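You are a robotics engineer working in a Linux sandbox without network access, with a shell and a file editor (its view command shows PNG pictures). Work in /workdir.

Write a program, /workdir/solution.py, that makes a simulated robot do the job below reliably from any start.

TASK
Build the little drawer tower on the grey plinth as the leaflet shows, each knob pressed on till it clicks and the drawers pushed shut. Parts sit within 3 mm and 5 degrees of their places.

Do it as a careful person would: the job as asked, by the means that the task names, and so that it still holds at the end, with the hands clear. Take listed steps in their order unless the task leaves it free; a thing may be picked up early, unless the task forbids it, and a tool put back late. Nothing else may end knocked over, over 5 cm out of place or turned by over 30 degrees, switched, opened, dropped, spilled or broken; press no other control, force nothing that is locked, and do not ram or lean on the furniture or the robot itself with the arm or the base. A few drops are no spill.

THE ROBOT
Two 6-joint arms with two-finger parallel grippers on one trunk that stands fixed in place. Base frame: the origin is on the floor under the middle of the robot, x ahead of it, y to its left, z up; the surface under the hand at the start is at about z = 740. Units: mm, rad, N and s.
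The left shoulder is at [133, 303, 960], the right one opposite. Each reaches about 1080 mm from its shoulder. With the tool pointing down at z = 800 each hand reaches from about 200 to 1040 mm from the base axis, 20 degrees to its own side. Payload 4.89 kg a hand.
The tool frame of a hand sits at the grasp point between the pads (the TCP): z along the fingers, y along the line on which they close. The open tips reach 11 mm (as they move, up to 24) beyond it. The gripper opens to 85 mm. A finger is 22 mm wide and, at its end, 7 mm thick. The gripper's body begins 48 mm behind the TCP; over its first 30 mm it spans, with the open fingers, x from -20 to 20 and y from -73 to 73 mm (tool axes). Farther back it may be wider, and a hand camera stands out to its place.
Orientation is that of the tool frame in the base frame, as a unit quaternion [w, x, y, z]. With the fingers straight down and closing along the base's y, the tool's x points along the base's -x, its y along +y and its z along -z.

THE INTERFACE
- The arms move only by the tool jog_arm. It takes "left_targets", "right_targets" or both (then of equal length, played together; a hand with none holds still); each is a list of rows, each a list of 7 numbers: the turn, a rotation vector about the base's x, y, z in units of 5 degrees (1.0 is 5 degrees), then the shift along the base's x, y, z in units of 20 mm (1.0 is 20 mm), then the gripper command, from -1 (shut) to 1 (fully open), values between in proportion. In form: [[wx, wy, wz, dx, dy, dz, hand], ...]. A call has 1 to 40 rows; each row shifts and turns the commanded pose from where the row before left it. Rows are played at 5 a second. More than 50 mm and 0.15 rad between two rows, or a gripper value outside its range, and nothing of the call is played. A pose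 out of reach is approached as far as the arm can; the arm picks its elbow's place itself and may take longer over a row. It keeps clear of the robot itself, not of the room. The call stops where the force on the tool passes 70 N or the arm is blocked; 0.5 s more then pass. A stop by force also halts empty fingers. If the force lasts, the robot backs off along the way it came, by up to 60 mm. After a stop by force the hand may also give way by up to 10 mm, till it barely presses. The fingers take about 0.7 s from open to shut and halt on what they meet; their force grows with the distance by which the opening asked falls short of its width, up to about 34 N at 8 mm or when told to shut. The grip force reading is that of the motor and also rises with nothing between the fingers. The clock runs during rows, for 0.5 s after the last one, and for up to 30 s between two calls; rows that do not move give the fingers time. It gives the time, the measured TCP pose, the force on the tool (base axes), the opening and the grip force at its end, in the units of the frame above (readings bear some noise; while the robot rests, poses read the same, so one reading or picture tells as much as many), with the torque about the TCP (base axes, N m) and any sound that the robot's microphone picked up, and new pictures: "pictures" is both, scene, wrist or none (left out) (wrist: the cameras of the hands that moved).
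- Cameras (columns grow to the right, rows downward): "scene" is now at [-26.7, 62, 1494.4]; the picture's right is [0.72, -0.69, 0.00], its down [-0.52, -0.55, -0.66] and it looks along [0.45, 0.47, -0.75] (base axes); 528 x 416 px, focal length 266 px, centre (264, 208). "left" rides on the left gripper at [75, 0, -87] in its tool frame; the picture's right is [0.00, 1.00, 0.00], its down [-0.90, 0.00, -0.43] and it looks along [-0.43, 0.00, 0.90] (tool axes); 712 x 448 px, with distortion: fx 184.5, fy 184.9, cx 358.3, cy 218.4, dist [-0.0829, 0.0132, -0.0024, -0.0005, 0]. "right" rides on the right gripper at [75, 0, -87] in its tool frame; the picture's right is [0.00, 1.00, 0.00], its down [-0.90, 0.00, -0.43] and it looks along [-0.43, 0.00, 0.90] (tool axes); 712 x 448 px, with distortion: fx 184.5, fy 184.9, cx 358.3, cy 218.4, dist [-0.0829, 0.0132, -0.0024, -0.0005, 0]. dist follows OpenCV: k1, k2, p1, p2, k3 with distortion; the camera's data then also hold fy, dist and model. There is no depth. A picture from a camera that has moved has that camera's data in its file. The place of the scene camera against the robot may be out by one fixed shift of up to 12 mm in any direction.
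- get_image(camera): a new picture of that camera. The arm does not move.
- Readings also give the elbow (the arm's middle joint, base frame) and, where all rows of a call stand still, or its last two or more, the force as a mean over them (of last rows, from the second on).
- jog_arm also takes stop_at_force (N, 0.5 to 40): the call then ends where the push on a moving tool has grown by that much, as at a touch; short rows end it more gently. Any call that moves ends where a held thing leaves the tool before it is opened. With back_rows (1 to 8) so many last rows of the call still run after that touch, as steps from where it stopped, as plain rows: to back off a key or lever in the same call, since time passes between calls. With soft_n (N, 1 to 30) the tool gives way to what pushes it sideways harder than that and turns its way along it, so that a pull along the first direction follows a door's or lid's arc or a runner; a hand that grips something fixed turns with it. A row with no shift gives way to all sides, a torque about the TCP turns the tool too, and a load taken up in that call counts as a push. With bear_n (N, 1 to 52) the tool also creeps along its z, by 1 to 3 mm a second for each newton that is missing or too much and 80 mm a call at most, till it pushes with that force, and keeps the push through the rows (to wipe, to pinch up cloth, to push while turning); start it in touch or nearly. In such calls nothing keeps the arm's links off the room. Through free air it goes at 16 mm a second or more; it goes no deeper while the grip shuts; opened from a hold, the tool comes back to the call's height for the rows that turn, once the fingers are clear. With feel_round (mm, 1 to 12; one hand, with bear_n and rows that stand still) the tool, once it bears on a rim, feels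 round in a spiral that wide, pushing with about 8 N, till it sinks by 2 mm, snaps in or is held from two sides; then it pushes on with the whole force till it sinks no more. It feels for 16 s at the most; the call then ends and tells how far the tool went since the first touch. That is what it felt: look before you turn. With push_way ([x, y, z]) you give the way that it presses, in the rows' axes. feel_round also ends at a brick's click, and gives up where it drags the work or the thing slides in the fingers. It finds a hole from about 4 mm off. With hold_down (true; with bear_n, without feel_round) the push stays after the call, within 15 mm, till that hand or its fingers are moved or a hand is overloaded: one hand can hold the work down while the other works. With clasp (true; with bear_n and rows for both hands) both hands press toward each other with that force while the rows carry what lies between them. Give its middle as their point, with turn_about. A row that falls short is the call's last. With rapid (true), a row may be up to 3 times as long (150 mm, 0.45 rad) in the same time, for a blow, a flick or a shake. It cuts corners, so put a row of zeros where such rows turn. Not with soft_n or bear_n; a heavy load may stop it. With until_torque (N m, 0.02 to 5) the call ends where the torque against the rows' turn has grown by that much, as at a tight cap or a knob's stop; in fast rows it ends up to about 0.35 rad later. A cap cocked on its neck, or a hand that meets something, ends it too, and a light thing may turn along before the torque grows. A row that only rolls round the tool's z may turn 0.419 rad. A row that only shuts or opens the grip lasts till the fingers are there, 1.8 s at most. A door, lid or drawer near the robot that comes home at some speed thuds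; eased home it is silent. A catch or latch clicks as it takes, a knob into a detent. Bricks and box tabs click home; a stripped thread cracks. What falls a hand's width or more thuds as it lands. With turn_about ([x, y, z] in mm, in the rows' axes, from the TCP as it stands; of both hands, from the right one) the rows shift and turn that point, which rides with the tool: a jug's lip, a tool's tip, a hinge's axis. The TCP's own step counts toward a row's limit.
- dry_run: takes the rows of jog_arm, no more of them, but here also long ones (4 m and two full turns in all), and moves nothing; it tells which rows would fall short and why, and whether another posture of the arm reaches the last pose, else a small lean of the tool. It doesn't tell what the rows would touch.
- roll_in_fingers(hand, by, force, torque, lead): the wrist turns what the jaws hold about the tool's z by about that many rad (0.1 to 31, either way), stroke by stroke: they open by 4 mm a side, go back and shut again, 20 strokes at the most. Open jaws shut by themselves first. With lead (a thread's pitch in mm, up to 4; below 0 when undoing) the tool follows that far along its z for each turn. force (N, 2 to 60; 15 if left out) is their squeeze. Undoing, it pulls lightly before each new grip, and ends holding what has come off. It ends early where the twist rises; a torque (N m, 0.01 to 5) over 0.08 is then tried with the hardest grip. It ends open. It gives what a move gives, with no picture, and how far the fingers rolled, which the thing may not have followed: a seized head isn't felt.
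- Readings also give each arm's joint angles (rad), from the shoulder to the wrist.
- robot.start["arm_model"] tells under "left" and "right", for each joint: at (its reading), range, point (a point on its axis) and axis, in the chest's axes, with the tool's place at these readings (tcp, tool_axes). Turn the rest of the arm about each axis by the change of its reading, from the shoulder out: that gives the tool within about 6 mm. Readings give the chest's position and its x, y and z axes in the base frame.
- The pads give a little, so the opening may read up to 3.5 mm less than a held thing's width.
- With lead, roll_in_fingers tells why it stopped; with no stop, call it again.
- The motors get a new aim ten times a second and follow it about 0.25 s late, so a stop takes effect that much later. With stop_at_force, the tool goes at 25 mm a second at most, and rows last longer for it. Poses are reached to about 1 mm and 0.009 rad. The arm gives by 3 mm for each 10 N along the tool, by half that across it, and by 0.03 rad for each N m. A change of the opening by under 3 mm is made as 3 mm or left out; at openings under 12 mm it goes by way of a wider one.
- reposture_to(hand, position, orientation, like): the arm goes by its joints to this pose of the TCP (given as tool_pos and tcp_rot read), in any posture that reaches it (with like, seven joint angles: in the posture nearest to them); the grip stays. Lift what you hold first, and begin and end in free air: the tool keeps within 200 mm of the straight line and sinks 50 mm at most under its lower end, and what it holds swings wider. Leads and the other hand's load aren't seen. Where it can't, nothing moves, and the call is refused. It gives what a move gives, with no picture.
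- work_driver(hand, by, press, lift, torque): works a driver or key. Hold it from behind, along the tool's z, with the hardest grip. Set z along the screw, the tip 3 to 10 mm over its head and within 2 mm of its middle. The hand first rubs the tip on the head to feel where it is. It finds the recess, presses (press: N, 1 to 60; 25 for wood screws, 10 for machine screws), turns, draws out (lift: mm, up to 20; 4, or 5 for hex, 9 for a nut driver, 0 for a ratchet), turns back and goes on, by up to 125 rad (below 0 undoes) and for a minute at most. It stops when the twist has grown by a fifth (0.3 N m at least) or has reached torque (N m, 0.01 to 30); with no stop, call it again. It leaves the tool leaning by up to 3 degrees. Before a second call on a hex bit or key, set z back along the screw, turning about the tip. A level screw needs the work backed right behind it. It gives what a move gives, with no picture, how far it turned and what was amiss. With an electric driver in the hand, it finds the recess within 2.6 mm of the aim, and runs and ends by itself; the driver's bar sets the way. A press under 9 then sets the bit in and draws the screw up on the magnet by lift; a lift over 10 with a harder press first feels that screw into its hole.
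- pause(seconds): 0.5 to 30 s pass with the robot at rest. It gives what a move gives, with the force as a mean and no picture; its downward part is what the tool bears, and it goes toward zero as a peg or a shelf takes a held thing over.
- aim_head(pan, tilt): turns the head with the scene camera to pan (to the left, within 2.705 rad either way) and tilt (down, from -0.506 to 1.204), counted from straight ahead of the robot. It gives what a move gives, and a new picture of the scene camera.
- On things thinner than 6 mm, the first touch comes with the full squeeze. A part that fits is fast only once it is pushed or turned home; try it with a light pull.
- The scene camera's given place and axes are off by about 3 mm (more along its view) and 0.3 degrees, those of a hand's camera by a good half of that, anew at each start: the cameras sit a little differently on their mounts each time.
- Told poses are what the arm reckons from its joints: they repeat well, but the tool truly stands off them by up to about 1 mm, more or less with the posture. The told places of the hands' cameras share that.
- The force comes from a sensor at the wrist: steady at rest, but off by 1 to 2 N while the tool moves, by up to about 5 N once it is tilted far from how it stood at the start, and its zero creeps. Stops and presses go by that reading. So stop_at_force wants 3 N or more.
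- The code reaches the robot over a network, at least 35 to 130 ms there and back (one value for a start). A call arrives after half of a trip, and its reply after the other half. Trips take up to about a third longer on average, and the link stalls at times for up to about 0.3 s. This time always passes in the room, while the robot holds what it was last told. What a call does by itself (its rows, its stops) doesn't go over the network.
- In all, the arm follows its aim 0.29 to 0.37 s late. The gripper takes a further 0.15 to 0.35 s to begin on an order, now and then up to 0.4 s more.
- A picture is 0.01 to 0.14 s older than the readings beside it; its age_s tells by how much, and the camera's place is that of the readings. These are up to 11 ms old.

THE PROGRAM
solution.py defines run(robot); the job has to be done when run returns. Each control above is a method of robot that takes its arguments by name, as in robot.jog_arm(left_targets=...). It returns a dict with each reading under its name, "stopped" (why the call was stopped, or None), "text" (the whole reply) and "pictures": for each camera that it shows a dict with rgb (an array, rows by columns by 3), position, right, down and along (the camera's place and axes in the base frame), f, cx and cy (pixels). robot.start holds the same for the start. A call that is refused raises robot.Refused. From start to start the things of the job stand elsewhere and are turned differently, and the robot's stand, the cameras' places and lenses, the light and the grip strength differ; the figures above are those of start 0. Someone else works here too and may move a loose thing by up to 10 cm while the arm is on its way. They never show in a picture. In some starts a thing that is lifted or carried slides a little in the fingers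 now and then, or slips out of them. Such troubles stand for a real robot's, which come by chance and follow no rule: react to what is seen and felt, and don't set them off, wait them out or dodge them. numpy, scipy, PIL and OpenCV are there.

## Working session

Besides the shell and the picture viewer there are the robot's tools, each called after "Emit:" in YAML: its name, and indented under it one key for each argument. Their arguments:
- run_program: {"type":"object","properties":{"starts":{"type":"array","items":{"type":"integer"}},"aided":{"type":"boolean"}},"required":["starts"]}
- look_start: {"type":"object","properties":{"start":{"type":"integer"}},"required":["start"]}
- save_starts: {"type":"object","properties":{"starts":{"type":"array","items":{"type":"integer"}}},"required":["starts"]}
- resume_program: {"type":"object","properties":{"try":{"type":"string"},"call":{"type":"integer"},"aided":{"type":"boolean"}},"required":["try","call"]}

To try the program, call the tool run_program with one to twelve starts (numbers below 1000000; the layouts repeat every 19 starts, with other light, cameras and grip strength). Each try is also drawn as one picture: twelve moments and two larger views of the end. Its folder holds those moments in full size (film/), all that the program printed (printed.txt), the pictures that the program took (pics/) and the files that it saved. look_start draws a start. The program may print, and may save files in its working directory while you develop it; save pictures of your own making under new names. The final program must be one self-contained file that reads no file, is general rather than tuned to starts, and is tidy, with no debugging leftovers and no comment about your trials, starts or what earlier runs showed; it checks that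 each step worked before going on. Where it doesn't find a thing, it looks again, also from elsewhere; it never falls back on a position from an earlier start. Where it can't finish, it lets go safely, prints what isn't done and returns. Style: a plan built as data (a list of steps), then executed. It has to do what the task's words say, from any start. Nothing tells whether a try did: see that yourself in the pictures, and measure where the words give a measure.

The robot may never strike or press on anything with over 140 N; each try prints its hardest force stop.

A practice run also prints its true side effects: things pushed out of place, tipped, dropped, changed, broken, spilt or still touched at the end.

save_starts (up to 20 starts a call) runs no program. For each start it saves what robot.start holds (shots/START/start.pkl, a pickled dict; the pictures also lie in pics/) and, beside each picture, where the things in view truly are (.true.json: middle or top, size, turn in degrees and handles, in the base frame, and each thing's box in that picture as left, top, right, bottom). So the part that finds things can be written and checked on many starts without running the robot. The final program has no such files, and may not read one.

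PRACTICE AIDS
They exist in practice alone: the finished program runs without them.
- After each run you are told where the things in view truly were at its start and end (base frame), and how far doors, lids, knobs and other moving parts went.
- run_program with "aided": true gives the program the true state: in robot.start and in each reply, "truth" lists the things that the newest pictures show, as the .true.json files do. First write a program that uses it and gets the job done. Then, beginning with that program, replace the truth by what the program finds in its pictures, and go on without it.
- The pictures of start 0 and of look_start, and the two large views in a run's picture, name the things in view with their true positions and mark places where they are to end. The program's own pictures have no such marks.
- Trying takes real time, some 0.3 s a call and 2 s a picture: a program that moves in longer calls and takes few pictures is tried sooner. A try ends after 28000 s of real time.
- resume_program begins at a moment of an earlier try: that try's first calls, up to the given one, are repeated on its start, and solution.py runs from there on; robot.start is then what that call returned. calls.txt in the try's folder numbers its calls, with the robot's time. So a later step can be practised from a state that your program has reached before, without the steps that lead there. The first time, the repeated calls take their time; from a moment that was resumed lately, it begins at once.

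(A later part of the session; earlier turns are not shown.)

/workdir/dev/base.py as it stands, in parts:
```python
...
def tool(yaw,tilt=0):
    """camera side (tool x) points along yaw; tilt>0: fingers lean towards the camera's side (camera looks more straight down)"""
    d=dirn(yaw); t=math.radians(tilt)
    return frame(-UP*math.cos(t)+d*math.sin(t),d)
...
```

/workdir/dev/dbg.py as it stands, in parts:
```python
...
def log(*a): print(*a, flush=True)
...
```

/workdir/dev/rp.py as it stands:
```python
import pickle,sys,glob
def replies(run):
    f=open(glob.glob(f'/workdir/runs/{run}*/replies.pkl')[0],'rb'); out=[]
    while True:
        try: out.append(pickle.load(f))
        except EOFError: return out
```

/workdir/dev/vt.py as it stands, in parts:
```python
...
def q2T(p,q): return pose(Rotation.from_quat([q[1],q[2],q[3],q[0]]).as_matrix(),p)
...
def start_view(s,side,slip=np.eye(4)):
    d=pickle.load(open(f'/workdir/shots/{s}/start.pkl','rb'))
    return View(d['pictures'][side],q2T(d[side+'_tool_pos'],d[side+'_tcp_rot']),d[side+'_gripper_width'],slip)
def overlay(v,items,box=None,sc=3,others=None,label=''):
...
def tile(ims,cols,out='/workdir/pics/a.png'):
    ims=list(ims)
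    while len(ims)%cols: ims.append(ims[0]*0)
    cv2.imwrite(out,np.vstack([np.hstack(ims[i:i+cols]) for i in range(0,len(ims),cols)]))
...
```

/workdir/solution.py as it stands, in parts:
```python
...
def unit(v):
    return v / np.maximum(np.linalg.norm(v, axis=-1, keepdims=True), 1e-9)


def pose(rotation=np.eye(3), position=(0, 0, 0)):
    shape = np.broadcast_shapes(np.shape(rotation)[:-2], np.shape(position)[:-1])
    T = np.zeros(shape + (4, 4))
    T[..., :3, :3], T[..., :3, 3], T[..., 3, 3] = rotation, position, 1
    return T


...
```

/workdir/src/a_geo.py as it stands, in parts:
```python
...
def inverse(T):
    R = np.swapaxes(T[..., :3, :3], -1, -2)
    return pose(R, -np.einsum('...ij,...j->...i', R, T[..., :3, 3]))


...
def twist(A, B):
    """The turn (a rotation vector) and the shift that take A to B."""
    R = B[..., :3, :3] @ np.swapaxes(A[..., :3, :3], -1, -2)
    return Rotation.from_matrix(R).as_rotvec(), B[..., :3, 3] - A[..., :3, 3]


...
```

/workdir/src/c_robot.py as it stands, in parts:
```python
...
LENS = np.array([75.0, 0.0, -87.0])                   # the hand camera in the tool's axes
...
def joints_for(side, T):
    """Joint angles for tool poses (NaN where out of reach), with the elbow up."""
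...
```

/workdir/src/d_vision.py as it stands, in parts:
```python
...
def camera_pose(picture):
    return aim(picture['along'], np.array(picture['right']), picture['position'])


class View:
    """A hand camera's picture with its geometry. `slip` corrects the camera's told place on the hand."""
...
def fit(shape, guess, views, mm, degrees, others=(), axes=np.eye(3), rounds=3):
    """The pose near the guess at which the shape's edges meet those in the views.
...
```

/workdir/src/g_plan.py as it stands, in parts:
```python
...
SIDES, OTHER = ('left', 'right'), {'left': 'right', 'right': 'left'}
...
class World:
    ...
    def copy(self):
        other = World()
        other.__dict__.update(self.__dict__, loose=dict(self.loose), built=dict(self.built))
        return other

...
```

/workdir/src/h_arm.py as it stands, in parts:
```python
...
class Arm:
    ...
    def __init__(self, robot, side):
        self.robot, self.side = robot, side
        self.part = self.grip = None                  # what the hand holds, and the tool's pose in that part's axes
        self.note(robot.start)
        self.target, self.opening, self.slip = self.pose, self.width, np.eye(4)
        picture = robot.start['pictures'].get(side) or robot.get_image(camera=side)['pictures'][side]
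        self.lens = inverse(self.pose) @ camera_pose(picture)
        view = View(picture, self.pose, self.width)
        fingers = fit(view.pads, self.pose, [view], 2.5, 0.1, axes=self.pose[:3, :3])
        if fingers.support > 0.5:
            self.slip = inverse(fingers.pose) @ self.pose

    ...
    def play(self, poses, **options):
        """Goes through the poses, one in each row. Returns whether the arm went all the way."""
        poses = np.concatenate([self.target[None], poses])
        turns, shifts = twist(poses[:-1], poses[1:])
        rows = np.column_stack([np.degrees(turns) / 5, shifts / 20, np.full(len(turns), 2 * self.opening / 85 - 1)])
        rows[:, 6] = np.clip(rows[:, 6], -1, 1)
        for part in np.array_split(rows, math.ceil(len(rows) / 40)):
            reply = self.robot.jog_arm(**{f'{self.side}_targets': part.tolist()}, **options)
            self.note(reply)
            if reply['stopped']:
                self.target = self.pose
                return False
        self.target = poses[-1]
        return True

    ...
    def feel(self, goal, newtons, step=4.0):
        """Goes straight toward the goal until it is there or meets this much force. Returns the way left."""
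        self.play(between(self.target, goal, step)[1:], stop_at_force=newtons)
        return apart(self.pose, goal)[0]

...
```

```bash
cd /workdir; cat > dev/t7.py <<'EOF'
from vt import *
from rp import *
R=replies(sys.argv[1])
st=R[0][2]
cmd={s:q2T(st[s+'_tool_pos'],st[s+'_tcp_rot']) for s in SIDES}
lens={s:inverse(cmd[s])@camera_pose(st['pictures'][s]) for s in SIDES}
last={}
for i,(n,kw,r) in enumerate(R[1:],1):
    if n=='jog_arm':
        for s in SIDES:
            if s+'_targets' in kw:
                prev=cmd[s]; lastmove=None
                for row in kw[s+'_targets']:
                    T=cmd[s].copy(); T[:3,:3]=Rotation.from_rotvec(np.radians(5*np.array(row[:3]))).as_matrix()@T[:3,:3]; T[:3,3]+=20*np.array(row[3:6])
                    if np.abs(row[:6]).max()>1e-6: lastmove=joints_for(s,T)-joints_for(s,cmd[s])
                    cmd[s]=T
                m=q2T(r[s+'_tool_pos'],r[s+'_tcp_rot'])
                if r['stopped']: cmd[s]=m; print(i,'stopped'); continue
                if lastmove is not None: last[s]=lastmove
                w,d=twist(cmd[s],m)
                print(i,s[0],len(kw[s+'_targets']),'F' if 'stop_at_force' in kw else ' ','err',d.round(1),np.degrees(w).round(2),'dq mrad',(1000*(joints_for(s,m)-joints_for(s,cmd[s]))).round(1),'last',(1000*last[s]).round())
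    elif n=='get_image':
        s=kw['camera']; m=camera_pose(r['pictures'][s])@inverse(lens[s]); w,d=twist(cmd[s],m)
        print(i,s[0],'  pic  err',d.round(1),np.degrees(w).round(2),'dq mrad',(1000*(joints_for(s,m)-joints_for(s,cmd[s]))).round(1))
EOF
cd dev; python t7.py 017 | sed -n '30,140p' | cut -c1-190
```

```text
30 l 28   err [ 0.6  0.3 -0.9] [ 0.1  -0.02 -0.11] dq mrad [ 0.2  2.8 -3.3 -0.9  1.6 -1.9] last [ -14.   -2.    2.   -9.  -34. -135.]
31 l   pic  err [ 0.9  1.1 -1.1] [ 0.16  0.06 -0.05] dq mrad [-0.3  4.  -5.8 -2.9  2.8 -1.5]
32 l 5   err [ 0.6  0.3 -0.9] [ 0.1   0.01 -0.  ] dq mrad [ 0.3  2.5 -2.6  0.1  1.8  0.2] last [ -14.   -2.    2.   -9.  -34. -135.]
33 l 16   err [ 0.7  0.2 -0.9] [ 0.12 -0.12 -0.26] dq mrad [ 0.3  1.8 -0.2  3.5  2.2 -4.3] last [ 19.  -6.  20.  12.  37. 135.]
34 l   pic  err [ 0.6  0.4 -1.2] [ 0.09 -0.12 -0.26] dq mrad [-0.   1.5  1.1  4.5  1.8 -4.6]
35 l 5   err [ 0.9 -0.1 -1.2] [ 0.24  0.04 -0.27] dq mrad [ 1.4  4.3 -5.  -1.7  4.2 -3.3] last [-0. 19. 13. 32. -0. -0.]
36 l 7 F err [ 0.6 -0.1 -1.3] [ 0.24  0.04 -0.27] dq mrad [ 1.4  3.8 -3.9 -1.1  4.2 -3.3] last [-0.  6.  2.  9. -0. -0.]
37 l 5   err [ 0.5 -0.  -1.4] [-0.27  0.01 -0.27] dq mrad [-1.5  2.4 -0.3  2.3 -4.7 -6.2] last [-0.  6.  2.  9. -0. -0.]
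38 l 4   err [ 0.4 -0.2 -1.5] [-0.27  0.01 -0.27] dq mrad [-1.2  2.   0.6  2.9 -4.7 -5.9] last [  0. -24. -20. -44.   0.   0.]
39 l   pic  err [-0.1 -0.  -1.7] [-0.31  0.09 -0.27] dq mrad [-1.7  1.6  1.5  1.8 -5.4 -6.4]
40 l 7   err [-0.   0.  -1.4] [ 0.01  0.   -0.15] dq mrad [ 0.1  0.4  2.7  3.   0.2 -2.6] last [  30.   74. -145.  -71.   -2.   61.]
41 l   pic  err [-0.3  0.5 -1.3] [ 0.05  0.04 -0.14] dq mrad [-0.3 -0.7  4.6  2.9  0.6 -2.8]
42 l 9   err [ 0.3  0.3 -1.7] [ 0.06 -0.28 -0.26] dq mrad [ 0.3  0.3  5.3  9.9  2.6 -4.2] last [  7. -32. 145. 114.  16. -80.]
43 l   pic  err [ 0.1  0.4 -1.7] [ 0.01 -0.16 -0.19] dq mrad [-0.2  0.4  4.8  7.7  1.1 -3.5]
44 l 2   err [ 1.   0.5 -0.9] [ 0.1  -0.   -0.15] dq mrad [-0.4  3.  -3.5 -1.1  1.7 -3.1] last [ 0.  9. 13. 26.  1. -2.]
45 stopped
46 l 5   err [0. 0. 0.] [0. 0. 0.] dq mrad [0. 0. 0. 0. 0. 0.] last [ 0.  9. 13. 26.  1. -2.]
47 l 6   err [-0.  -0.1 -0.2] [0. 0. 0.] dq mrad [0.1 0.3 0.1 0.3 0.  0.1] last [ -0. -13. -14. -26.  -0.  -0.]
48 l   pic  err [-0.4 -0.2 -0.2] [-0.05  0.01  0.  ] dq mrad [ 0.2 -0.8  2.1  1.4 -0.9  0.2]
49 l 7   err [ 0.1 -0.2 -0.1] [-0.21 -0.14 -0.24] dq mrad [-1.  -0.8  3.3  4.5 -4.4 -4.4] last [-43.  20. -20.  42. -31. -73.]
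50 l   pic  err [-0.2  0.4 -0.4] [-0.23 -0.1  -0.21] dq mrad [-1.7 -1.6  5.4  5.2 -4.8 -4.5]
51 l 5   err [ 0.3 -0.3 -0.2] [-0.2  -0.21 -0.18] dq mrad [-0.7 -0.6  3.5  6.5 -3.8 -3.2] last [  3.  29. -12.  18.   1.   3.]
52 l 8 F err [ 0.3 -0.   0. ] [-0.2  -0.21 -0.18] dq mrad [-1.  -1.1  4.   6.4 -3.8 -3.5] last [ 1.  8. -4.  4.  0.  1.]
53 l 5   err [ 0.2 -0.1  0. ] [-0.2  -0.21 -0.18] dq mrad [-0.9 -1.3  4.4  6.7 -3.8 -3.4] last [ 1.  8. -4.  4.  0.  1.]
54 l 4   err [ 0.2 -0.1 -0.2] [-0.32 -0.15 -0.05] dq mrad [-1.3 -1.4  4.9  6.7 -5.4 -1.1] last [  0. -21. -20. -41.   0.   0.]
55 l   pic  err [-0.3 -0.1  0. ] [-0.27 -0.07 -0.12] dq mrad [-1.2 -2.1  5.2  4.6 -5.  -2.4]
56 l 4   err [-0.3  0.7 -0.1] [-0.45  0.13 -0.1 ] dq mrad [-3.2 -1.7  3.6  0.9 -9.1 -3. ] last [ 26. -39.  61.  35.  24. 109.]
57 l   pic  err [-0.7  0.9 -0. ] [-0.4   0.17 -0.15] dq mrad [-3.2 -2.4  4.6  0.1 -8.5 -3.9]
58 l 6   err [-0.1  0.1 -0.4] [-0.09  0.01 -0.18] dq mrad [-0.9  0.   1.4  1.4 -2.6 -3.4] last [ 31. -48.  98.  54.   6.  29.]
59 l   pic  err [-0.3  0.3 -0.6] [-0.15  0.04 -0.21] dq mrad [-1.5 -0.4  2.6  2.1 -3.9 -4.3]
60 l 2   err [ 0.2 -0.   0.1] [-0.2   0.02 -0.18] dq mrad [-1.4 -0.1  0.4  0.8 -4.4 -3.5] last [ 1. 12.  6. 18.  2.  0.]
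61 stopped
62 l 5   err [0. 0. 0.] [0. 0. 0.] dq mrad [0. 0. 0. 0. 0. 0.] last [ 1. 12.  6. 18.  2.  0.]
63 l 6   err [-0.5  0.9 -0.3] [-0.03 -0.11  0.  ] dq mrad [-0.9 -2.2  5.7  5.4 -0.2 -0.8] last [ -2. -23.   1. -21.  -0.  -2.]
64 l   pic  err [-1.   1.1 -0.3] [-0.02 -0.06  0.03] dq mrad [-0.9 -3.1  7.   4.9 -0.1 -0.5]
65 l 12   err [ 0.1  0.6 -0.7] [-0.27  0.16  0.24] dq mrad [-1.7  1.7 -1.9 -2.9 -3.8  3.2] last [-45.  22. -29. -16. -12. -60.]
66 l   pic  err [-0.5  0.9 -0.9] [-0.19  0.23  0.23] dq mrad [-1.9  0.9 -0.5 -3.5 -2.4  2.6]
67 l 5   err [-0.4  0.7 -0.7] [-0.41  0.03  0.22] dq mrad [-2.9 -0.3  3.1  1.7 -6.8  2.1] last [ 5. 27. -5. 23.  1.  5.]
68 l 7 F err [-0.4  0.2  0.2] [-0.4   0.01  0.07] dq mrad [-2.3 -1.3  2.6  0.2 -7.   0. ] last [ 1.  8. -3.  6.  0.  1.]
69 l 5   err [-0.4  0.4  0.1] [-0.29 -0.02  0.12] dq mrad [-2.  -1.5  3.3  1.7 -5.   1.1] last [ 1.  8. -3.  6.  0.  1.]
70 l 4   err [-0.2  0.6 -0.5] [-0.41  0.03  0.22] dq mrad [-2.7 -0.4  2.5  1.2 -6.8  2.3] last [  0. -24. -18. -42.   0.   0.]
71 l   pic  err [-1.   1.  -0.6] [-0.42  0.1   0.12] dq mrad [-3.3 -1.7  4.8  0.5 -7.1 -0. ]
72 l 9   err [-0.1  0.3 -0.5] [-0.41 -0.19  0.05] dq mrad [-2.  -3.2  9.6 11.  -6.4  0.4] last [ 45.  -1. -17.  -8.  13.  67.]
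73 l   pic  err [-0.6  0.6 -0.5] [-0.43 -0.16  0.04] dq mrad [-2.5 -4.7 12.4 11.9 -7.1 -0.2]
74 l 6   err [-0.8  1.2 -0.1] [-0.36 -0.13  0.28] dq mrad [-2.6 -4.5 10.5 10.5 -4.5  3.6] last [ 31. -50.  98.  51.   7.  30.]
75 l   pic  err [-1.1  1.3 -0.3] [-0.4 -0.1  0.3] dq mrad [-2.8 -5.  11.9 11.  -5.2  3.9]
76 l 2   err [-1.   1.3 -0.5] [-0.46 -0.11  0.18] dq mrad [-3.3 -4.5 11.8 11.7 -6.9  1.6] last [ 1. 10. 10. 21.  2.  2.]
77 stopped
78 l 5   err [0.  1.4 0. ] [0. 0. 0.] dq mrad [-1.8 -1.5  2.7  1.  -0.5 -1.8] last [ 1. 10. 10. 21.  2.  2.]
79 l 6   err [-0.2  0.9 -0. ] [0. 0. 0.] dq mrad [-1.1 -1.5  2.5  0.9 -0.3 -1.1] last [ -2. -20.  -2. -23.  -0.  -2.]
80 l   pic  err [-0.6  1.1 -0.3] [-0.   -0.03  0.06] dq mrad [-1.2 -2.3  4.9  3.1  0.1 -0.2]
81 l 14   err [ 0.4  0.8 -0.4] [-0.11  0.04 -0.12] dq mrad [-1.6  1.9 -3.1 -3.1 -3.1 -3. ] last [-32.  50. -39.  18.  -8. -82.]
82 l   pic  err [-0.3  1.1 -0.4] [-0.04  0.09 -0.13] dq mrad [-1.7 -0.1  0.4 -2.8 -1.9 -3.7]
83 l 5   err [-0.3  0.6 -0.5] [-0.12  0.17  0.08] dq mrad [-1.1  0.2  0.  -2.4 -1.7  1. ] last [  8.  40. -39.   3.   3.   8.]
84 l 7 F err [ 0.4  0.2 -0.1] [-0.12  0.17  0.08] dq mrad [-0.6  2.2 -5.2 -5.4 -1.5  1.6] last [  2.  13. -15.  -1.   1.   2.]
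85 l 5   err [ 0.4  0.9 -0.3] [-0.02  0.12  0.11] dq mrad [-0.9  1.7 -3.7 -3.8  0.2  1. ] last [  2.  13. -15.  -1.   1.   2.]
86 l 4   err [ 0.3  1.  -0.6] [-0.08  0.27  0.07] dq mrad [-1.4  3.  -6.5 -8.1 -1.1  0.3] last [  0. -24. -13. -37.   0.   0.]
87 l   pic  err [-0.4  1.7 -0.5] [-0.09  0.31  0.07] dq mrad [-2.2  0.6 -2.2 -7.3 -1.6 -0.4]
88 l 12   err [0.2 1.1 0. ] [-0.14  0.23  0.02] dq mrad [-2.5 -0.2 -1.3 -5.  -3.8 -0.5] last [ 40. -59.  94.  44.  51.   9.]
89 l   pic  err [-0.1  1.3 -0.4] [-0.18  0.3   0.1 ] dq mrad [-2.6 -0.5  0.  -4.6 -4.1  1.1]
90 l 5   err [-0.2  0.5 -0.3] [-0.35  0.06  0.09] dq mrad [-2.3 -0.8  3.4  3.8 -5.7  2.3] last [ 33. -36.  73.  43.  15.  29.]
91 l   pic  err [-0.4  0.6 -0.6] [-0.3   0.07  0.  ] dq mrad [-2.3 -0.8  4.   3.7 -5.7  0.5]
92 l 2   err [0.2 0.8 0.1] [-0.1   0.11  0.22] dq mrad [-1.3 -0.5  0.1 -1.1 -0.7  3.4] last [-1. 11. 12. 24. -3. -2.]
93 stopped
94 l 5   err [0. 0. 0.] [0. 0. 0.] dq mrad [0. 0. 0. 0. 0. 0.] last [-1. 11. 12. 24. -3. -2.]
95 l 6   err [ 0.2  0.7 -0.6] [0.09 0.   0.17] dq mrad [-0.1  0.3  0.7  0.9  2.6  1.9] last [ -4. -28.  10. -19.  -2.  -3.]
96 l   pic  err [-0.5  0.8 -0.3] [0.06 0.03 0.11] dq mrad [-0.3 -1.4  2.4  0.5  1.5  1.1]
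97 l 38   err [ 0.2  0.9 -0.5] [ 0.32 -0.06  0.21] dq mrad [-0.1 -1.1  3.5  8.  -0.9  3.6] last [-51. -21.   6. -28.   5.  -1.]
98 r 5   err [-0.   0.7 -0.7] [0.   0.   0.11] dq mrad [-0.  -1.7  3.   1.3  0.  -1.9] last [-65. -20.  39.  -1.   2. -57.]
99 r 21   err [-0.2  0.3 -1.3] [-0.04 -0.06  0.02] dq mrad [ 0.3 -2.4  6.7  5.5  0.2  0. ] last [ 54.  25. -38. -14. -29.  50.]
100 r 21   err [-0.5  0.5 -0.7] [-0.08 -0.13  0.07] dq mrad [ 1.  -1.5  4.2  5.5  0.9  0.7] last [  -4.   23.   18.   52.   -3. -115.]
101 r   pic  err [-0.5 -0.4 -1.3] [-0.14 -0.06  0.03] dq mrad [-0.1 -0.8  4.   5.4  2.2  1.3]
102 r 5   err [ 0.2  0.7 -0.8] [-0.09 -0.2   0.32] dq mrad [ 2.2  1.7 -2.2  1.7  3.1 -2.3] last [14. -5. 42. 45. -9. 13.]
103 r 8 F err [-0.6  0.3 -0.7] [-0.16 -0.22  0.16] dq mrad [ 1.3 -1.6  3.7  6.5  2.8  0.5] last [ 4. -0.  9. 11. -2.  4.]
104 r 5   err [-0.5  0.2 -0.6] [-0.16 -0.22  0.16] dq mrad [ 1.2 -1.5  3.3  6.   2.9  0.3] last [ 4. -0.  9. 11. -2.  4.]
105 r 4   err [-0.6  0.3 -0.4] [-0.22 -0.24  0.12] dq mrad [ 1.4 -2.8  4.6  7.6  3.2  2.2] last [  0. -25. -20. -45.   0.   0.]
106 r   pic  err [-0.2 -0.2 -1.1] [-0.23 -0.22  0.11] dq mrad [ 0.7 -1.4  3.7  7.6  3.6  1.8]
107 r 27   err [-0.2  1.3 -0.9] [-0.    0.16  0.18] dq mrad [ 0.8  2.4 -3.2 -1.2 -2.3 -2.6] last [ 1. 30. 34. 58.  2.  8.]
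108 r   pic  err [-0.4  0.8 -0.6] [0.03 0.05 0.15] dq mrad [ 0.8  0.7  0.1  1.9 -1.2 -2.3]
109 r 6   err [-0.2  0.9 -0.1] [-0.13  0.1  -0.24] dq mrad [  1.3   2.8  -7.3 -11.6   1.3   6.8] last [-13.   2.  -1.  11.  -2. -16.]
110 r   pic  err [-0.3  0.6 -0.2] [-0.1   0.06 -0.17] dq mrad [ 1.2  1.9 -4.7 -8.   1.3  5.2]
111 r 2   err [-0.4  0.7 -1.1] [-0.12  0.1  -0.15] dq mrad [ 1.2  3.1 -4.6 -7.2  0.9  4.8] last [-5.  2. -5. -0. -0. -5.]
112 r 16 F err [-1.6  0.4 -0.8] [-0.12  0.1  -0.15] dq mrad [ 2.   0.3 -0.1 -5.9  1.5  5.6] last [-5.  2. -2.  3. -1. -6.]
113 r 5   err [-1.6  0.4 -0.9] [-0.12  0.1  -0.15] dq mrad [ 2.   0.4 -0.1 -5.7  1.5  5.6] last [-5.  2. -2.  3. -1. -6.]
114 r 6   err [-1.9  0.4 -0.2] [-0.12 -0.01  0.1 ] dq mrad [ 2.4 -1.5  3.8  0.8  1.8  0.4] last [ 11. -15.  -5. -28.   2.  14.]
115 r   pic  err [-2.  -0.2 -0. ] [-0.08 -0.05  0.04] dq mrad [ 1.9 -3.1  6.2  2.3  1.7  1. ]
116 r 8   err [-1.6  0.5 -0.4] [-0.2  -0.05  0.2 ] dq mrad [ 2.2 -0.5  2.9  2.2  2.1 -3.1] last [-33.  10.  40.  49. -14.  66.]
117 r 19 F err [-2.4  1.   0.2] [-0.16  0.05  0.21] dq mrad [ 2.9 -2.6  4.  -0.1  1.  -1.8] last [-5.  2. -3.  1. -3. -5.]
118 r 4   err [-1.6  0.1 -1. ] [-0.2  -0.05  0.2 ] dq mrad [ 1.8 -0.2  4.3  4.2  1.9 -3.5] last [22. -5.  9. -7. 11. 21.]
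119 r   pic  err [-2.  -0.3 -0.3] [-0.21 -0.15  0.18] dq mrad [ 2.  -1.7  6.8  6.6  3.2 -3.7]
120 r 5   err [-1.4 -0.  -0.9] [-0.2  -0.05  0.2 ] dq mrad [ 1.5 -0.2  4.1  4.1  1.7 -3.8] last [22. -5.  9. -7. 11. 21.]
121 r 22   err [-1.2 -0.3 -0.4] [-0.04 -0.29  0.28] dq mrad [ 0.4 -3.7  6.9  5.6  3.3 -4.1] last [-43.  24.   5. -47. -78. -35.]
122 r   pic  err [-1.4 -1.1 -0.8] [-0.08 -0.29  0.18] dq mrad [-0.6 -5.  10.5  8.7  3.5 -2.8]
123 r 5   err [-2.1  0.2 -0.9] [0.07 0.04 0.19] dq mrad [ 0.6 -2.1  6.5  1.2  0.5 -4. ] last [15. -3. 39. 46. -8. 16.]
124 r 8 F err [-2.  -0.1 -0.8] [0.07 0.04 0.19] dq mrad [ 0.3 -1.8  5.7  0.4  0.5 -4.4] last [ 4.  0.  8. 11. -2.  4.]
125 r 5   err [-2.  -0.2 -0.8] [0.07 0.04 0.19] dq mrad [ 0.2 -1.9  5.8  0.3  0.6 -4.5] last [ 4.  0.  8. 11. -2.  4.]
126 r 4   err [-1.9 -0.3 -0.8] [ 0.07 -0.08  0.03] dq mrad [-0.3 -4.6 10.9  6.6 -0.5 -1.7] last [  0. -23. -21. -43.   0.   0.]
127 r   pic  err [-2. -1. -1.] [ 0.01 -0.07  0.01] dq mrad [-1.  -5.1 12.3  7.3  0.6 -1.5]
128 r 28   err [-1.6 -0.2 -0.7] [ 0.1  -0.07 -0.17] dq mrad [ 1.2 -2.5  6.9  3.3  0.1  5.2] last [ -9.  19.   9.  -6. -11. -11.]
129 r   pic  err [-1.8 -0.4 -0.4] [ 0.14 -0.18 -0.18] dq mrad [ 1.4 -4.   9.7  6.2  1.1  5.7]
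130 r 6   err [-1.8 -0.4 -0.9] [ 0.02 -0.16  0.05] dq mrad [ 1.5 -4.4 12.9 10.5  1.8  0.4] last [-11.   2.  -1.   9.  -2. -14.]
131 r   pic  err [-2.  -0.7 -0.6] [ 0.06 -0.22  0.01] dq mrad [ 1.5 -6.2 16.2 12.7  2.2  1.3]
132 r 2   err [-2.5 -0.1 -0.8] [ 0.16 -0.11  0.3 ] dq mrad [ 1.6 -8.2 20.8 18.5 -1.1 -4.3] last [ -8.  10. -28. -35.  -9.   7.]
133 stopped
```

```bash
cd /workdir; cat > dev/t8.py <<'EOF'
from vt import *
from rp import *
R=replies(sys.argv[1])
st=R[0][2]
m={s:q2T(st[s+'_tool_pos'],st[s+'_tcp_rot']) for s in SIDES}; w={s:85.2 for s in SIDES}
def line(i,s,pic):
    C=camera_pose(pic); L=inverse(m[s])@C
    v=View(pic,m[s],w[s]); f=fit(v.pads,v.tool,[v],2.5,0.1,axes=v.tool[:3,:3])
    print(i,s[0],'tool',(L[:3,3]-LENS).round(2),'base',(m[s][:3,:3]@(L[:3,3]-LENS)).round(2),'rot',np.degrees(Rotation.from_matrix(L[:3,:3]).as_rotvec()).round(2),'x',m[s][:3,0].round(1),'age',pic.get('age_s'),'| pads',round(w[s]),round(f.support,2),(inverse(C)@f.pose)[:3,3].round(2))
for s in SIDES: line(0,s,st['pictures'][s])
print({k:v for k,v in st['pictures']['left'].items() if k!='rgb'})
for i,(n,kw,r) in enumerate(R[1:],1):
    if n=='jog_arm':
        for s in SIDES: m[s]=q2T(r[s+'_tool_pos'],r[s+'_tcp_rot']); w[s]=r[s+'_gripper_width']
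    elif n=='get_image': line(i,kw['camera'],r['pictures'][kw['camera']])
print(r if n=='get_image' else '')
EOF
cd dev; python t8.py 017 | cut -c1-250
```

```text
0 l tool [-0.1  0.5  0.2] base [ 0.1  0.5 -0.2] rot [-20.   -20.    88.41] x [-1.  0.  0.] age 0.098 | pads 85 0.82 [ -0.35  29.55 112.39]
0 r tool [ 0.5 -0.5 -0.1] base [-0.5 -0.5  0.1] rot [-19.91 -19.98  88.34] x [-1.  0.  0.] age 0.096 | pads 85 0.81 [ -0.77  30.97 110.69]
{'position': array([ 541.1,  152.4, 1096.4]), 'right': array([0., 1., 0.]), 'down': array([ 0.9 , -0.  ,  0.43]), 'along': array([ 0.43, -0.  , -0.9 ]), 'f': 184.5, 'cx': 358.3, 'cy': 218.4, 'fy': 184.9, 'dist': array([-0.08,  0.01, -0.  , -0.  ,  0.
5 l tool [0.08 0.17 0.26] base [-0.11  0.14 -0.27] rot [-20.05 -20.03  88.36] x [-0.9 -0.4 -0.2] age 0.08 | pads 85 0.75 [ -0.3   29.57 112.21]
7 l tool [0.26 0.25 0.19] base [-0.16  0.27 -0.25] rot [-19.96 -19.99  88.33] x [-1.   0.1 -0.3] age 0.098 | pads 85 0.81 [ -0.34  29.54 112.28]
9 l tool [0.36 0.92 0.27] base [ 0.19  0.95 -0.36] rot [-19.89 -20.1   88.44] x [-0.9  0.5 -0.3] age 0.092 | pads 85 0.8 [ -0.36  29.49 112.29]
12 r tool [ 0.88 -0.33 -0.17] base [-0.74 -0.6   0.01] rot [-19.87 -20.04  88.46] x [-0.9 -0.3 -0.2] age 0.084 | pads 85 0.79 [ -0.77  30.94 110.54]
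14 r tool [ 0.92 -0.42 -0.3 ] base [-0.55 -0.89  0.06] rot [-20.02 -20.02  88.32] x [-0.8 -0.6 -0.3] age 0.078 | pads 85 0.8 [ -0.77  30.95 110.54]
17 r tool [ 0.71 -0.27  0.1 ] base [-0.31 -0.7  -0.  ] rot [-20.01 -19.98  88.45] x [-0.7 -0.7  0.1] age 0.075 | pads 85 0.78 [ -0.81  30.91 110.54]
19 r tool [ 0.72  0.19 -0.17] base [-0.19 -0.74  0.06] rot [-19.99 -19.95  88.32] x [-0.1 -1.  -0.2] age 0.095 | pads 85 0.77 [ -0.77  30.94 110.54]
21 r tool [ 0.21 -0.3   0.47] base [-0.4  -0.29 -0.33] rot [-19.95 -20.11  88.36] x [-0.8  0.6 -0.2] age 0.096 | pads 85 0.79 [ -0.79  30.94 110.57]
23 r tool [-0.1  -1.04 -0.09] base [-1.04 -0.12  0.08] rot [-20.07 -19.98  88.33] x [-0.   1.   0.1] age 0.078 | pads 85 0.71 [ -0.75  30.97 110.58]
27 l tool [-0.35 -0.75 -0.01] base [ 0.28  0.78 -0.04] rot [-20.09 -19.97  88.43] x [ 0.7 -0.7  0.1] age 0.085 | pads 85 0.77 [ -0.33  29.53 112.24]
29 l tool [-0.43  0.33  0.21] base [ 0.11  0.57 -0.  ] rot [-19.9  -19.96  88.38] x [-0.6 -0.6 -0.4] age 0.076 | pads 85 0.79 [ -0.34  29.56 112.28]
31 l tool [ 0.57  0.11 -0.03] base [ 0.5   0.29 -0.06] rot [-19.95 -20.03  88.32] x [ 0.8  0.6 -0.2] age 0.1 | pads 85 0.77 [ -0.32  29.55 112.25]
34 l tool [0.18 0.52 0.46] base [ 0.24  0.49 -0.45] rot [-20.01 -20.02  88.41] x [-0.7  0.7  0. ] age 0.087 | pads 24 0.78 [ -0.4   29.79 112.75]
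39 l tool [0.3  0.43 0.34] base [ 0.09  0.51 -0.35] rot [-19.91 -20.04  88.4 ] x [-0.7  0.7 -0. ] age 0.099 | pads 3 0.64 [ -0.41  31.69 119.24]
41 l tool [0.29 0.7  0.11] base [ 0.18  0.74 -0.11] rot [-19.96 -19.96  88.41] x [-0.8  0.6 -0. ] age 0.086 | pads 3 0.57 [ -0.36  34.23 114.7 ]
43 l tool [0.04 0.54 0.12] base [ 0.28  0.46 -0.12] rot [-19.88 -20.01  88.33] x [-0.8  0.6 -0. ] age 0.077 | pads 3 0.57 [ -0.32  34.19 114.52]
48 l tool [0.21 0.21 0.21] base [-0.05  0.3  -0.21] rot [-19.99 -20.06  88.4 ] x [-0.8  0.6 -0. ] age 0.075 | pads 24 0.8 [ -0.38  29.91 113.22]
50 l tool [0.53 0.68 0.28] base [ 0.18  0.79 -0.41] rot [-19.98 -20.    88.37] x [-0.7  0.7 -0.3] age 0.069 | pads 24 0.8 [ -0.37  29.81 113.16]
55 l tool [ 0.07  0.34 -0.17] base [0.16 0.32 0.15] rot [-19.9  -19.98  88.48] x [-0.7  0.7 -0.3] age 0.074 | pads 3 0.63 [ -0.41  31.66 119.25]
57 l tool [0.21 0.47 0.  ] base [ 0.11  0.5  -0.06] rot [-19.96 -19.95  88.47] x [-0.8  0.6 -0.3] age 0.084 | pads 3 0.59 [ -0.45  34.17 114.62]
59 l tool [0.2  0.68 0.31] base [ 0.3   0.62 -0.36] rot [-19.96 -20.07  88.41] x [-0.8  0.6 -0.3] age 0.088 | pads 3 0.6 [ -0.44  34.3  114.97]
64 l tool [0.34 0.34 0.01] base [-0.06  0.47 -0.1 ] rot [-19.97 -19.96  88.39] x [-0.8  0.6 -0.3] age 0.089 | pads 24 0.8 [ -0.37  29.93 113.26]
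66 l tool [0.43 0.37 0.09] base [-0.02  0.54 -0.2 ] rot [-19.92 -19.92  88.44] x [-0.7  0.7 -0.3] age 0.1 | pads 24 0.79 [ -0.36  29.94 113.38]
71 l tool [0.64 0.41 0.08] base [-0.14  0.71 -0.25] rot [-19.9  -20.04  88.48] x [-0.7  0.7 -0.3] age 0.075 | pads 3 0.63 [ -0.36  31.68 119.21]
73 l tool [0.47 0.59 0.11] base [-0.01  0.73 -0.24] rot [-19.97 -20.02  88.41] x [-0.8  0.6 -0.3] age 0.069 | pads 3 0.58 [ -0.53  33.84 113.97]
75 l tool [0.25 0.4  0.28] base [ 0.09  0.43 -0.34] rot [-19.98 -20.02  88.38] x [-0.8  0.6 -0.3] age 0.096 | pads 3 0.57 [ -0.57  33.82 113.69]
80 l tool [0.4  0.41 0.38] base [ 0.01  0.5  -0.48] rot [-20.06 -19.99  88.37] x [-0.8  0.6 -0.3] age 0.071 | pads 24 0.8 [ -0.36  29.94 113.21]
82 l tool [ 0.42  0.15 -0.22] base [-0.23  0.44 -0.02] rot [-19.94 -19.93  88.44] x [-0.6  0.6 -0.5] age 0.085 | pads 24 0.78 [ -0.36  29.91 113.35]
87 l tool [ 0.59  0.53 -0.33] base [-0.11  0.85 -0.01] rot [-19.96 -20.    88.39] x [-0.6  0.6 -0.5] age 0.07 | pads 3 0.54 [ -0.35  34.69 115.65]
89 l tool [0.36 0.34 0.35] base [ 0.09  0.35 -0.49] rot [-19.98 -19.97  88.3 ] x [-0.7  0.5 -0.5] age 0.087 | pads 3 0.6 [ -0.41  31.63 119.28]
91 l tool [0.21 0.62 0.32] base [ 0.35  0.51 -0.39] rot [-19.96 -20.    88.51] x [-0.7  0.5 -0.5] age 0.078 | pads 3 0.6 [ -0.43  31.81 120.  ]
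96 l tool [ 0.28  0.31 -0.35] base [-0.16  0.5   0.17] rot [-19.95 -20.05  88.43] x [-0.7  0.5 -0.5] age 0.079 | pads 24 0.75 [ -0.35  29.92 113.44]
101 r tool [-0.38 -0.86 -0.36] base [-0.4  -0.92 -0.08] rot [-19.89 -20.03  88.43] x [-0.4  0.5  0.8] age 0.075 | pads 24 0.71 [ -0.74  31.27 111.48]
106 r tool [-0.39 -0.5  -0.18] base [-0.19 -0.6  -0.19] rot [-19.9  -19.98  88.36] x [-0.4  0.5  0.8] age 0.09 | pads 3 0.45 [ -1.34  30.8  110.6 ]
108 r tool [ 0.31 -0.95 -0.18] base [-0.85 -0.57 -0.05] rot [-20.01 -20.01  88.42] x [-0.6  0.5 -0.6] age 0.088 | pads 3 0.47 [ -1.39  31.2  107.07]
110 r tool [ 0.49 -0.91 -0.02] base [-0.85 -0.51 -0.29] rot [-19.99 -19.93  88.34] x [-0.6  0.5 -0.6] age 0.069 | pads 3 0.5 [ -0.97  32.81 116.94]
115 r tool [ 0.14 -0.99 -0.11] base [-0.72 -0.71 -0.  ] rot [-19.91 -19.99  88.42] x [-0.6  0.5 -0.6] age 0.074 | pads 24 0.69 [ -0.78  31.28 110.81]
119 r tool [ 0.21 -0.82 -0.66] base [-0.98 -0.44  0.08] rot [-20.02 -20.01  88.36] x [-0.5  0.6 -0.5] age 0.096 | pads 36 0.74 [ -0.73  30.89 110.55]
122 r tool [-0.08 -1.03 -0.21] base [-0.71 -0.77  0.06] rot [-19.98 -19.98  88.43] x [-0.4  0.5  0.8] age 0.094 | pads 24 0.7 [ -0.79  31.25 111.42]
127 r tool [ 0.02 -0.91 -0.29] base [-0.62 -0.71  0.2 ] rot [-19.93 -20.03  88.38] x [-0.4  0.5  0.8] age 0.096 | pads 3 0.49 [ -0.58  33.5  116.63]
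129 r tool [ 0.42 -0.74 -0.36] base [-0.88 -0.29  0.02] rot [-20.01 -20.    88.42] x [-0.6  0.5 -0.6] age 0.074 | pads 3 0.39 [ -0.01  30.11 108.04]
131 r tool [ 0.31 -0.81 -0.3 ] base [-0.82 -0.41  0.04] rot [-19.95 -20.    88.42] x [-0.6  0.5 -0.6] age 0.078 | pads 3 0.45 [ -0.02  30.18 107.17]
```

```bash
cd /workdir; cat > dev/mkx.py <<'EOF'
import glob,sys
src=''.join(open(f).read() for f in sorted(glob.glob('/workdir/src/*.py')))
src+=open(sys.argv[1]).read()+open('/workdir/dev/dbg.py').read()
open('/workdir/solution.py','w').write(src); compile(src,'s','exec')
EOF
cat > dev/x1.py <<'EOF'

def run(robot):
    np.set_printoptions(precision=2,suppress=True,linewidth=170)
    def P(r):
        w,x,y,z=r['right_tcp_rot']; return pose(Rotation.from_quat([x,y,z,w]).as_matrix(),r['right_tool_pos'])
    def go(rows,**k):
        return P(robot.jog_arm(right_targets=[[*(np.array(w)/5),*(np.array(d)/20),-1] for w,d in rows],**k))
    O=(np.zeros(3),np.zeros(3))
    T0=go([O,O]); c=np.zeros(3); cw=np.zeros(3)
    def rep(tag,T):
        w,d=twist(T0,T); log(tag,'cmd',c,'err',d-c,np.degrees(w)-cw)
    rng=np.random.default_rng(1)
    log('small steps x')
    for k in range(10):
        c=c+[0.3,0,0]; rep('x',go([(O[0],[0.3,0,0]),O]))
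    for k in range(8):
        c=c+[0,0,0.3]; rep('z',go([(O[0],[0,0,0.3]),O]))
    for k in range(6):
        cw=cw+[0,0,0.15]; rep('wz',go([([0,0,0.15],O[1]),O]))
    for size in (2,5,15):
        for k in range(5):
            v=unit(rng.normal(size=3))*size
            rep(f'out-back {size}',go([(O[0],v),O,(O[0],-v),O]))
    v=np.array([4.,-3,0])/5
    for size in (1,2,4):
        for k in range(3):
            c=c-8*v; rep(f'line {size}',go([(O[0],-size*v)]*(8//size)+[O]))
        c=c+24*v; rep('back',go([(O[0],24*v),O]))
    for k in range(3):
        c=c-8*v; rep('feel',go([(O[0],-2*v)]*4,stop_at_force=5))
        rep('rest',go([O,O]))
EOF
python dev/mkx.py dev/x1.py
```

```text
(no output)
```

Emit:
resume_program:
  try: "017_start10"
  call: 128
  aided: true

```text
start 10: the program ran to its end; ended at 405 s after 58 calls; force stops 0; side effects: tw pink is still touched; picture: runs/018_start10/film.png
truly, at the start (base frame, mm): grey plinth middle [799.0, 64.0, 748.0], turned -126.0 degrees; tower frame middle [851.0, 265.0, 770.0], turned -135.0 degrees; little pink drawer middle [665.0, -72.0, 803.0], turned -144.0 degrees; tower frame middle [958.0, 372.0, 770.0], turned -135.0 degrees; little teal drawer middle [715.0, -141.0, 803.0], turned -144.0 degrees; tower frame middle [958.0, 157.0, 770.0], turned -135.0 degrees; little purple drawer middle [616.0, -3.0, 803.0], turned -144.0 degrees; tower top middle [1066.0, 265.0, 757.0], turned -135.0 degrees; drawer knob middle [539.0, -76.0, 752.0], turned 36.0 degrees; drawer knob middle [513.0, -213.0, 748.0], turned 33.0 degrees; drawer knob middle [610.0, -144.0, 752.0], turned 118.0 degrees; drawer tray middle [633.0, -95.0, 745.0], turned -144.0 degrees; frame tray middle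 [958.0, 265.0, 745.0], turned -135.0 degrees
truly, at the end (base frame, mm): grey plinth middle [799.0, 64.0, 748.0], turned -125.0 degrees; tower frame middle [800.0, 64.0, 776.0], turned -125.0 degrees; little pink drawer middle [657.0, 137.0, 821.0], turned -124.0 degrees; tower frame middle [800.0, 64.0, 868.0], turned -125.0 degrees; little teal drawer middle [797.0, 66.0, 819.0], turned -125.0 degrees; tower frame middle [800.0, 64.0, 822.0], turned -125.0 degrees; little purple drawer middle [616.0, -3.0, 803.0], turned -144.0 degrees; tower top middle [800.0, 64.0, 901.0], turned -126.0 degrees; drawer knob middle [539.0, -76.0, 752.0], turned 36.0 degrees; drawer knob middle [513.0, -213.0, 748.0], turned 33.0 degrees; drawer knob middle [610.0, -144.0, 752.0], turned 118.0 degrees; drawer tray middle [633.0, -95.0, 745.0], turned -144.0 degrees; frame tray middle [958.0, 265.0, 745.0], turned -135.0 degrees
  0.01 -0.03]
wz cmd [3.  0.  2.4] err [ 0.1 -0.3 -0.7] [-0.16  0.01  0.24]
wz cmd [3.  0.  2.4] err [ 0.  -0.3 -0.7] [-0.16  0.01  0.09]
wz cmd [3.  0.  2.4] err [ 0.  -0.3 -0.7] [-0.23 -0.08  0.05]
out-back 2 cmd [3.  0.  2.4] err [ 0.1  0.6 -0.2] [-0.16  0.01 -0.06]
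out-back 2 cmd [3.  0.  2.4] err [-0.4 -0.5 -0.2] [-0.16  0.01 -0.06]
out-back 2 cmd [3.  0.  2.4] err [-0.5 -0.5 -0.6] [-0.16  0.01 -0.06]
out-back 2 cmd [3.  0.  2.4] err [-0.4 -0.5  0. ] [-0.16  0.01 -0.06]
out-back 2 cmd [3.  0.  2.4] err [-0.2 -0.6 -0.4] [-0.16  0.01 -0.06]
out-back 5 cmd [3.  0.  2.4] err [ 0.  -0.2 -0.5] [-0.23 -0.08  0.05]
out-back 5 cmd [3.  0.  2.4] err [-0.5 -0.3 -0.2] [-0.23 -0.08  0.05]
out-back 5 cmd [3.  0.  2.4] err [-0.4 -0.1 -0.2] [-0.16  0.01 -0.06]
out-back 5 cmd [3.  0.  2.4] err [-0.5 -0.1 -0.4] [-0.16  0.01 -0.06]
out-back 5 cmd [3.  0.  2.4] err [-0.4  0.  -0.4] [-0.16  0.01 -0.06]
out-back 15 cmd [3.  0.  2.4] err [-0.5 -0.1 -0.3] [-0.19 -0.09 -0.05]
out-back 15 cmd [3.  0.  2.4] err [ 0.1 -0.2 -0.2] [-0.19 -0.05  0.32]
out-back 15 cmd [3.  0.  2.4] err [-0.6 -0.8 -0.2] [-0.19 -0.05  0.32]
out-back 15 cmd [3.  0.  2.4] err [-0.3 -0.1 -0.7] [-0.22 -0.04  0.43]
out-back 15 cmd [3.  0.  2.4] err [-0.2 -0.4 -0.5] [-0.26  0.08  0.28]
line 1 cmd [-3.4  4.8  2.4] err [-0.4  0.  -0.2] [-0.19 -0.05  0.32]
line 1 cmd [-9.8  9.6  2.4] err [-0.5  0.4 -0.9] [-0.22 -0.04  0.43]
line 1 cmd [-16.2  14.4   2.4] err [-0.6  0.2  0.1] [-0.19 -0.05  0.32]
back cmd [3.  0.  2.4] err [-0.2 -0.3 -0.2] [-0.19 -0.05  0.32]
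line 2 cmd [-3.4  4.8  2.4] err [ 0.   0.4 -0.7] [-0.11 -0.04  0.5 ]
line 2 cmd [-9.8  9.6  2.4] err [-0.7  0.3 -0.5] [-0.18  0.1   0.45]
line 2 cmd [-16.2  14.4   2.4] err [-0.6  0.  -0.4] [-0.08 -0.09  0.36]
back cmd [3.  0.  2.4] err [-0.5 -0.4 -0.3] [-0.08 -0.09  0.36]
line 4 cmd [-3.4  4.8  2.4] err [ 0.1 -0.2 -0.4] [-0.19  0.06  0.42]
line 4 cmd [-9.8  9.6  2.4] err [-0.6  0.1  0.1] [-0.19  0.06  0.42]
line 4 cmd [-16.2  14.4   2.4] err [ 0.1  0.  -0.5] [-0.19 -0.05  0.32]
back cmd [3.  0.  2.4] err [-0.6  0.  -0.3] [-0.19 -0.05  0.32]
feel cmd [-3.4  4.8  2.4] err [-0.6  0.4 -0.1] [-0.11 -0.04  0.5 ]
rest cmd [-3.4  4.8  2.4] err [-0.5  0.3 -0.2] [-0.19 -0.05  0.32]
feel cmd [-9.8  9.6  2.4] err [-0.1  0.4 -0.1] [-0.22 -0.04  0.43]
rest cmd [-9.8  9.6  2.4] err [-0.1  0.4 -0.1] [-0.19 -0.05  0.32]
feel cmd [-16.2  14.4   2.4] err [-0.1  0.2 -0.6] [-0.26  0.08  0.28]
rest cmd [-16.2  14.4   2.4] err [-0.1  0.3 -0.5] [-0.19 -0.05  0.32]
calls 58 cpu 0
```

```bash
cd /workdir; head -26 runs/018_start10/printed.txt
```

```text
small steps x
x cmd [0.3 0.  0. ] err [-0.3 -0.1  0. ] [0. 0. 0.]
x cmd [0.6 0.  0. ] err [-0.6 -0.1  0. ] [0. 0. 0.]
x cmd [0.9 0.  0. ] err [-0.2 -0.2 -0.2] [0. 0. 0.]
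x cmd [1.2 0.  0. ] err [-0.6 -0.1 -0.1] [0. 0. 0.]
x cmd [1.5 0.  0. ] err [-0.9 -0.1 -0.2] [0. 0. 0.]
x cmd [1.8 0.  0. ] err [-0.  -0.2 -0.5] [0. 0. 0.]
x cmd [2.1 0.  0. ] err [-0.3 -0.2 -0.5] [0. 0. 0.]
x cmd [2.4 0.  0. ] err [-0.6 -0.2 -0.5] [0. 0. 0.]
x cmd [2.7 0.  0. ] err [-0.9 -0.2 -0.5] [0. 0. 0.]
x cmd [3. 0. 0.] err [-0.5 -0.1 -0.7] [0. 0. 0.]
z cmd [3.  0.  0.3] err [-0.2 -0.1 -0.3] [0. 0. 0.]
z cmd [3.  0.  0.6] err [-0.2 -0.1 -0.6] [0. 0. 0.]
z cmd [3.  0.  0.9] err [-0.2 -0.1  0. ] [0. 0. 0.]
z cmd [3.  0.  1.2] err [-0.2 -0.1 -0.2] [0. 0. 0.]
z cmd [3.  0.  1.5] err [-0.2 -0.1 -0.6] [0. 0. 0.]
z cmd [3.  0.  1.8] err [-0.1 -0.1 -0.1] [0. 0. 0.]
z cmd [3.  0.  2.1] err [-0.1 -0.1 -0.5] [0. 0. 0.]
z cmd [3.  0.  2.4] err [-0.1 -0.1 -0.7] [0. 0. 0.]
wz cmd [3.  0.  2.4] err [ 0.  -0.2 -0.5] [-0.27  0.01  0.27]
wz cmd [3.  0.  2.4] err [ 0.  -0.2 -0.5] [-0.27  0.01  0.12]
wz cmd [3.  0.  2.4] err [ 0.  -0.2 -0.5] [-0.27  0.01 -0.03]
wz cmd [3.  0.  2.4] err [ 0.1 -0.3 -0.7] [-0.16  0.01  0.24]
wz cmd [3.  0.  2.4] err [ 0.  -0.3 -0.7] [-0.16  0.01  0.09]
wz cmd [3.  0.  2.4] err [ 0.  -0.3 -0.7] [-0.23 -0.08  0.05]
out-back 2 cmd [3.  0.  2.4] err [ 0.1  0.6 -0.2] [-0.16  0.01 -0.06]
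```

```bash
cd /workdir/dev; python - <<'EOF'
from vt import *
from rp import *
R=replies('017')
ims=[cv2.resize(R[i][2]['pictures']['right']['rgb'][:,:,::-1],None,fx=1,fy=1) for i in (101,108,110,115,119,129)]
tile(ims,2)
EOF
```

```text
(no output)
```

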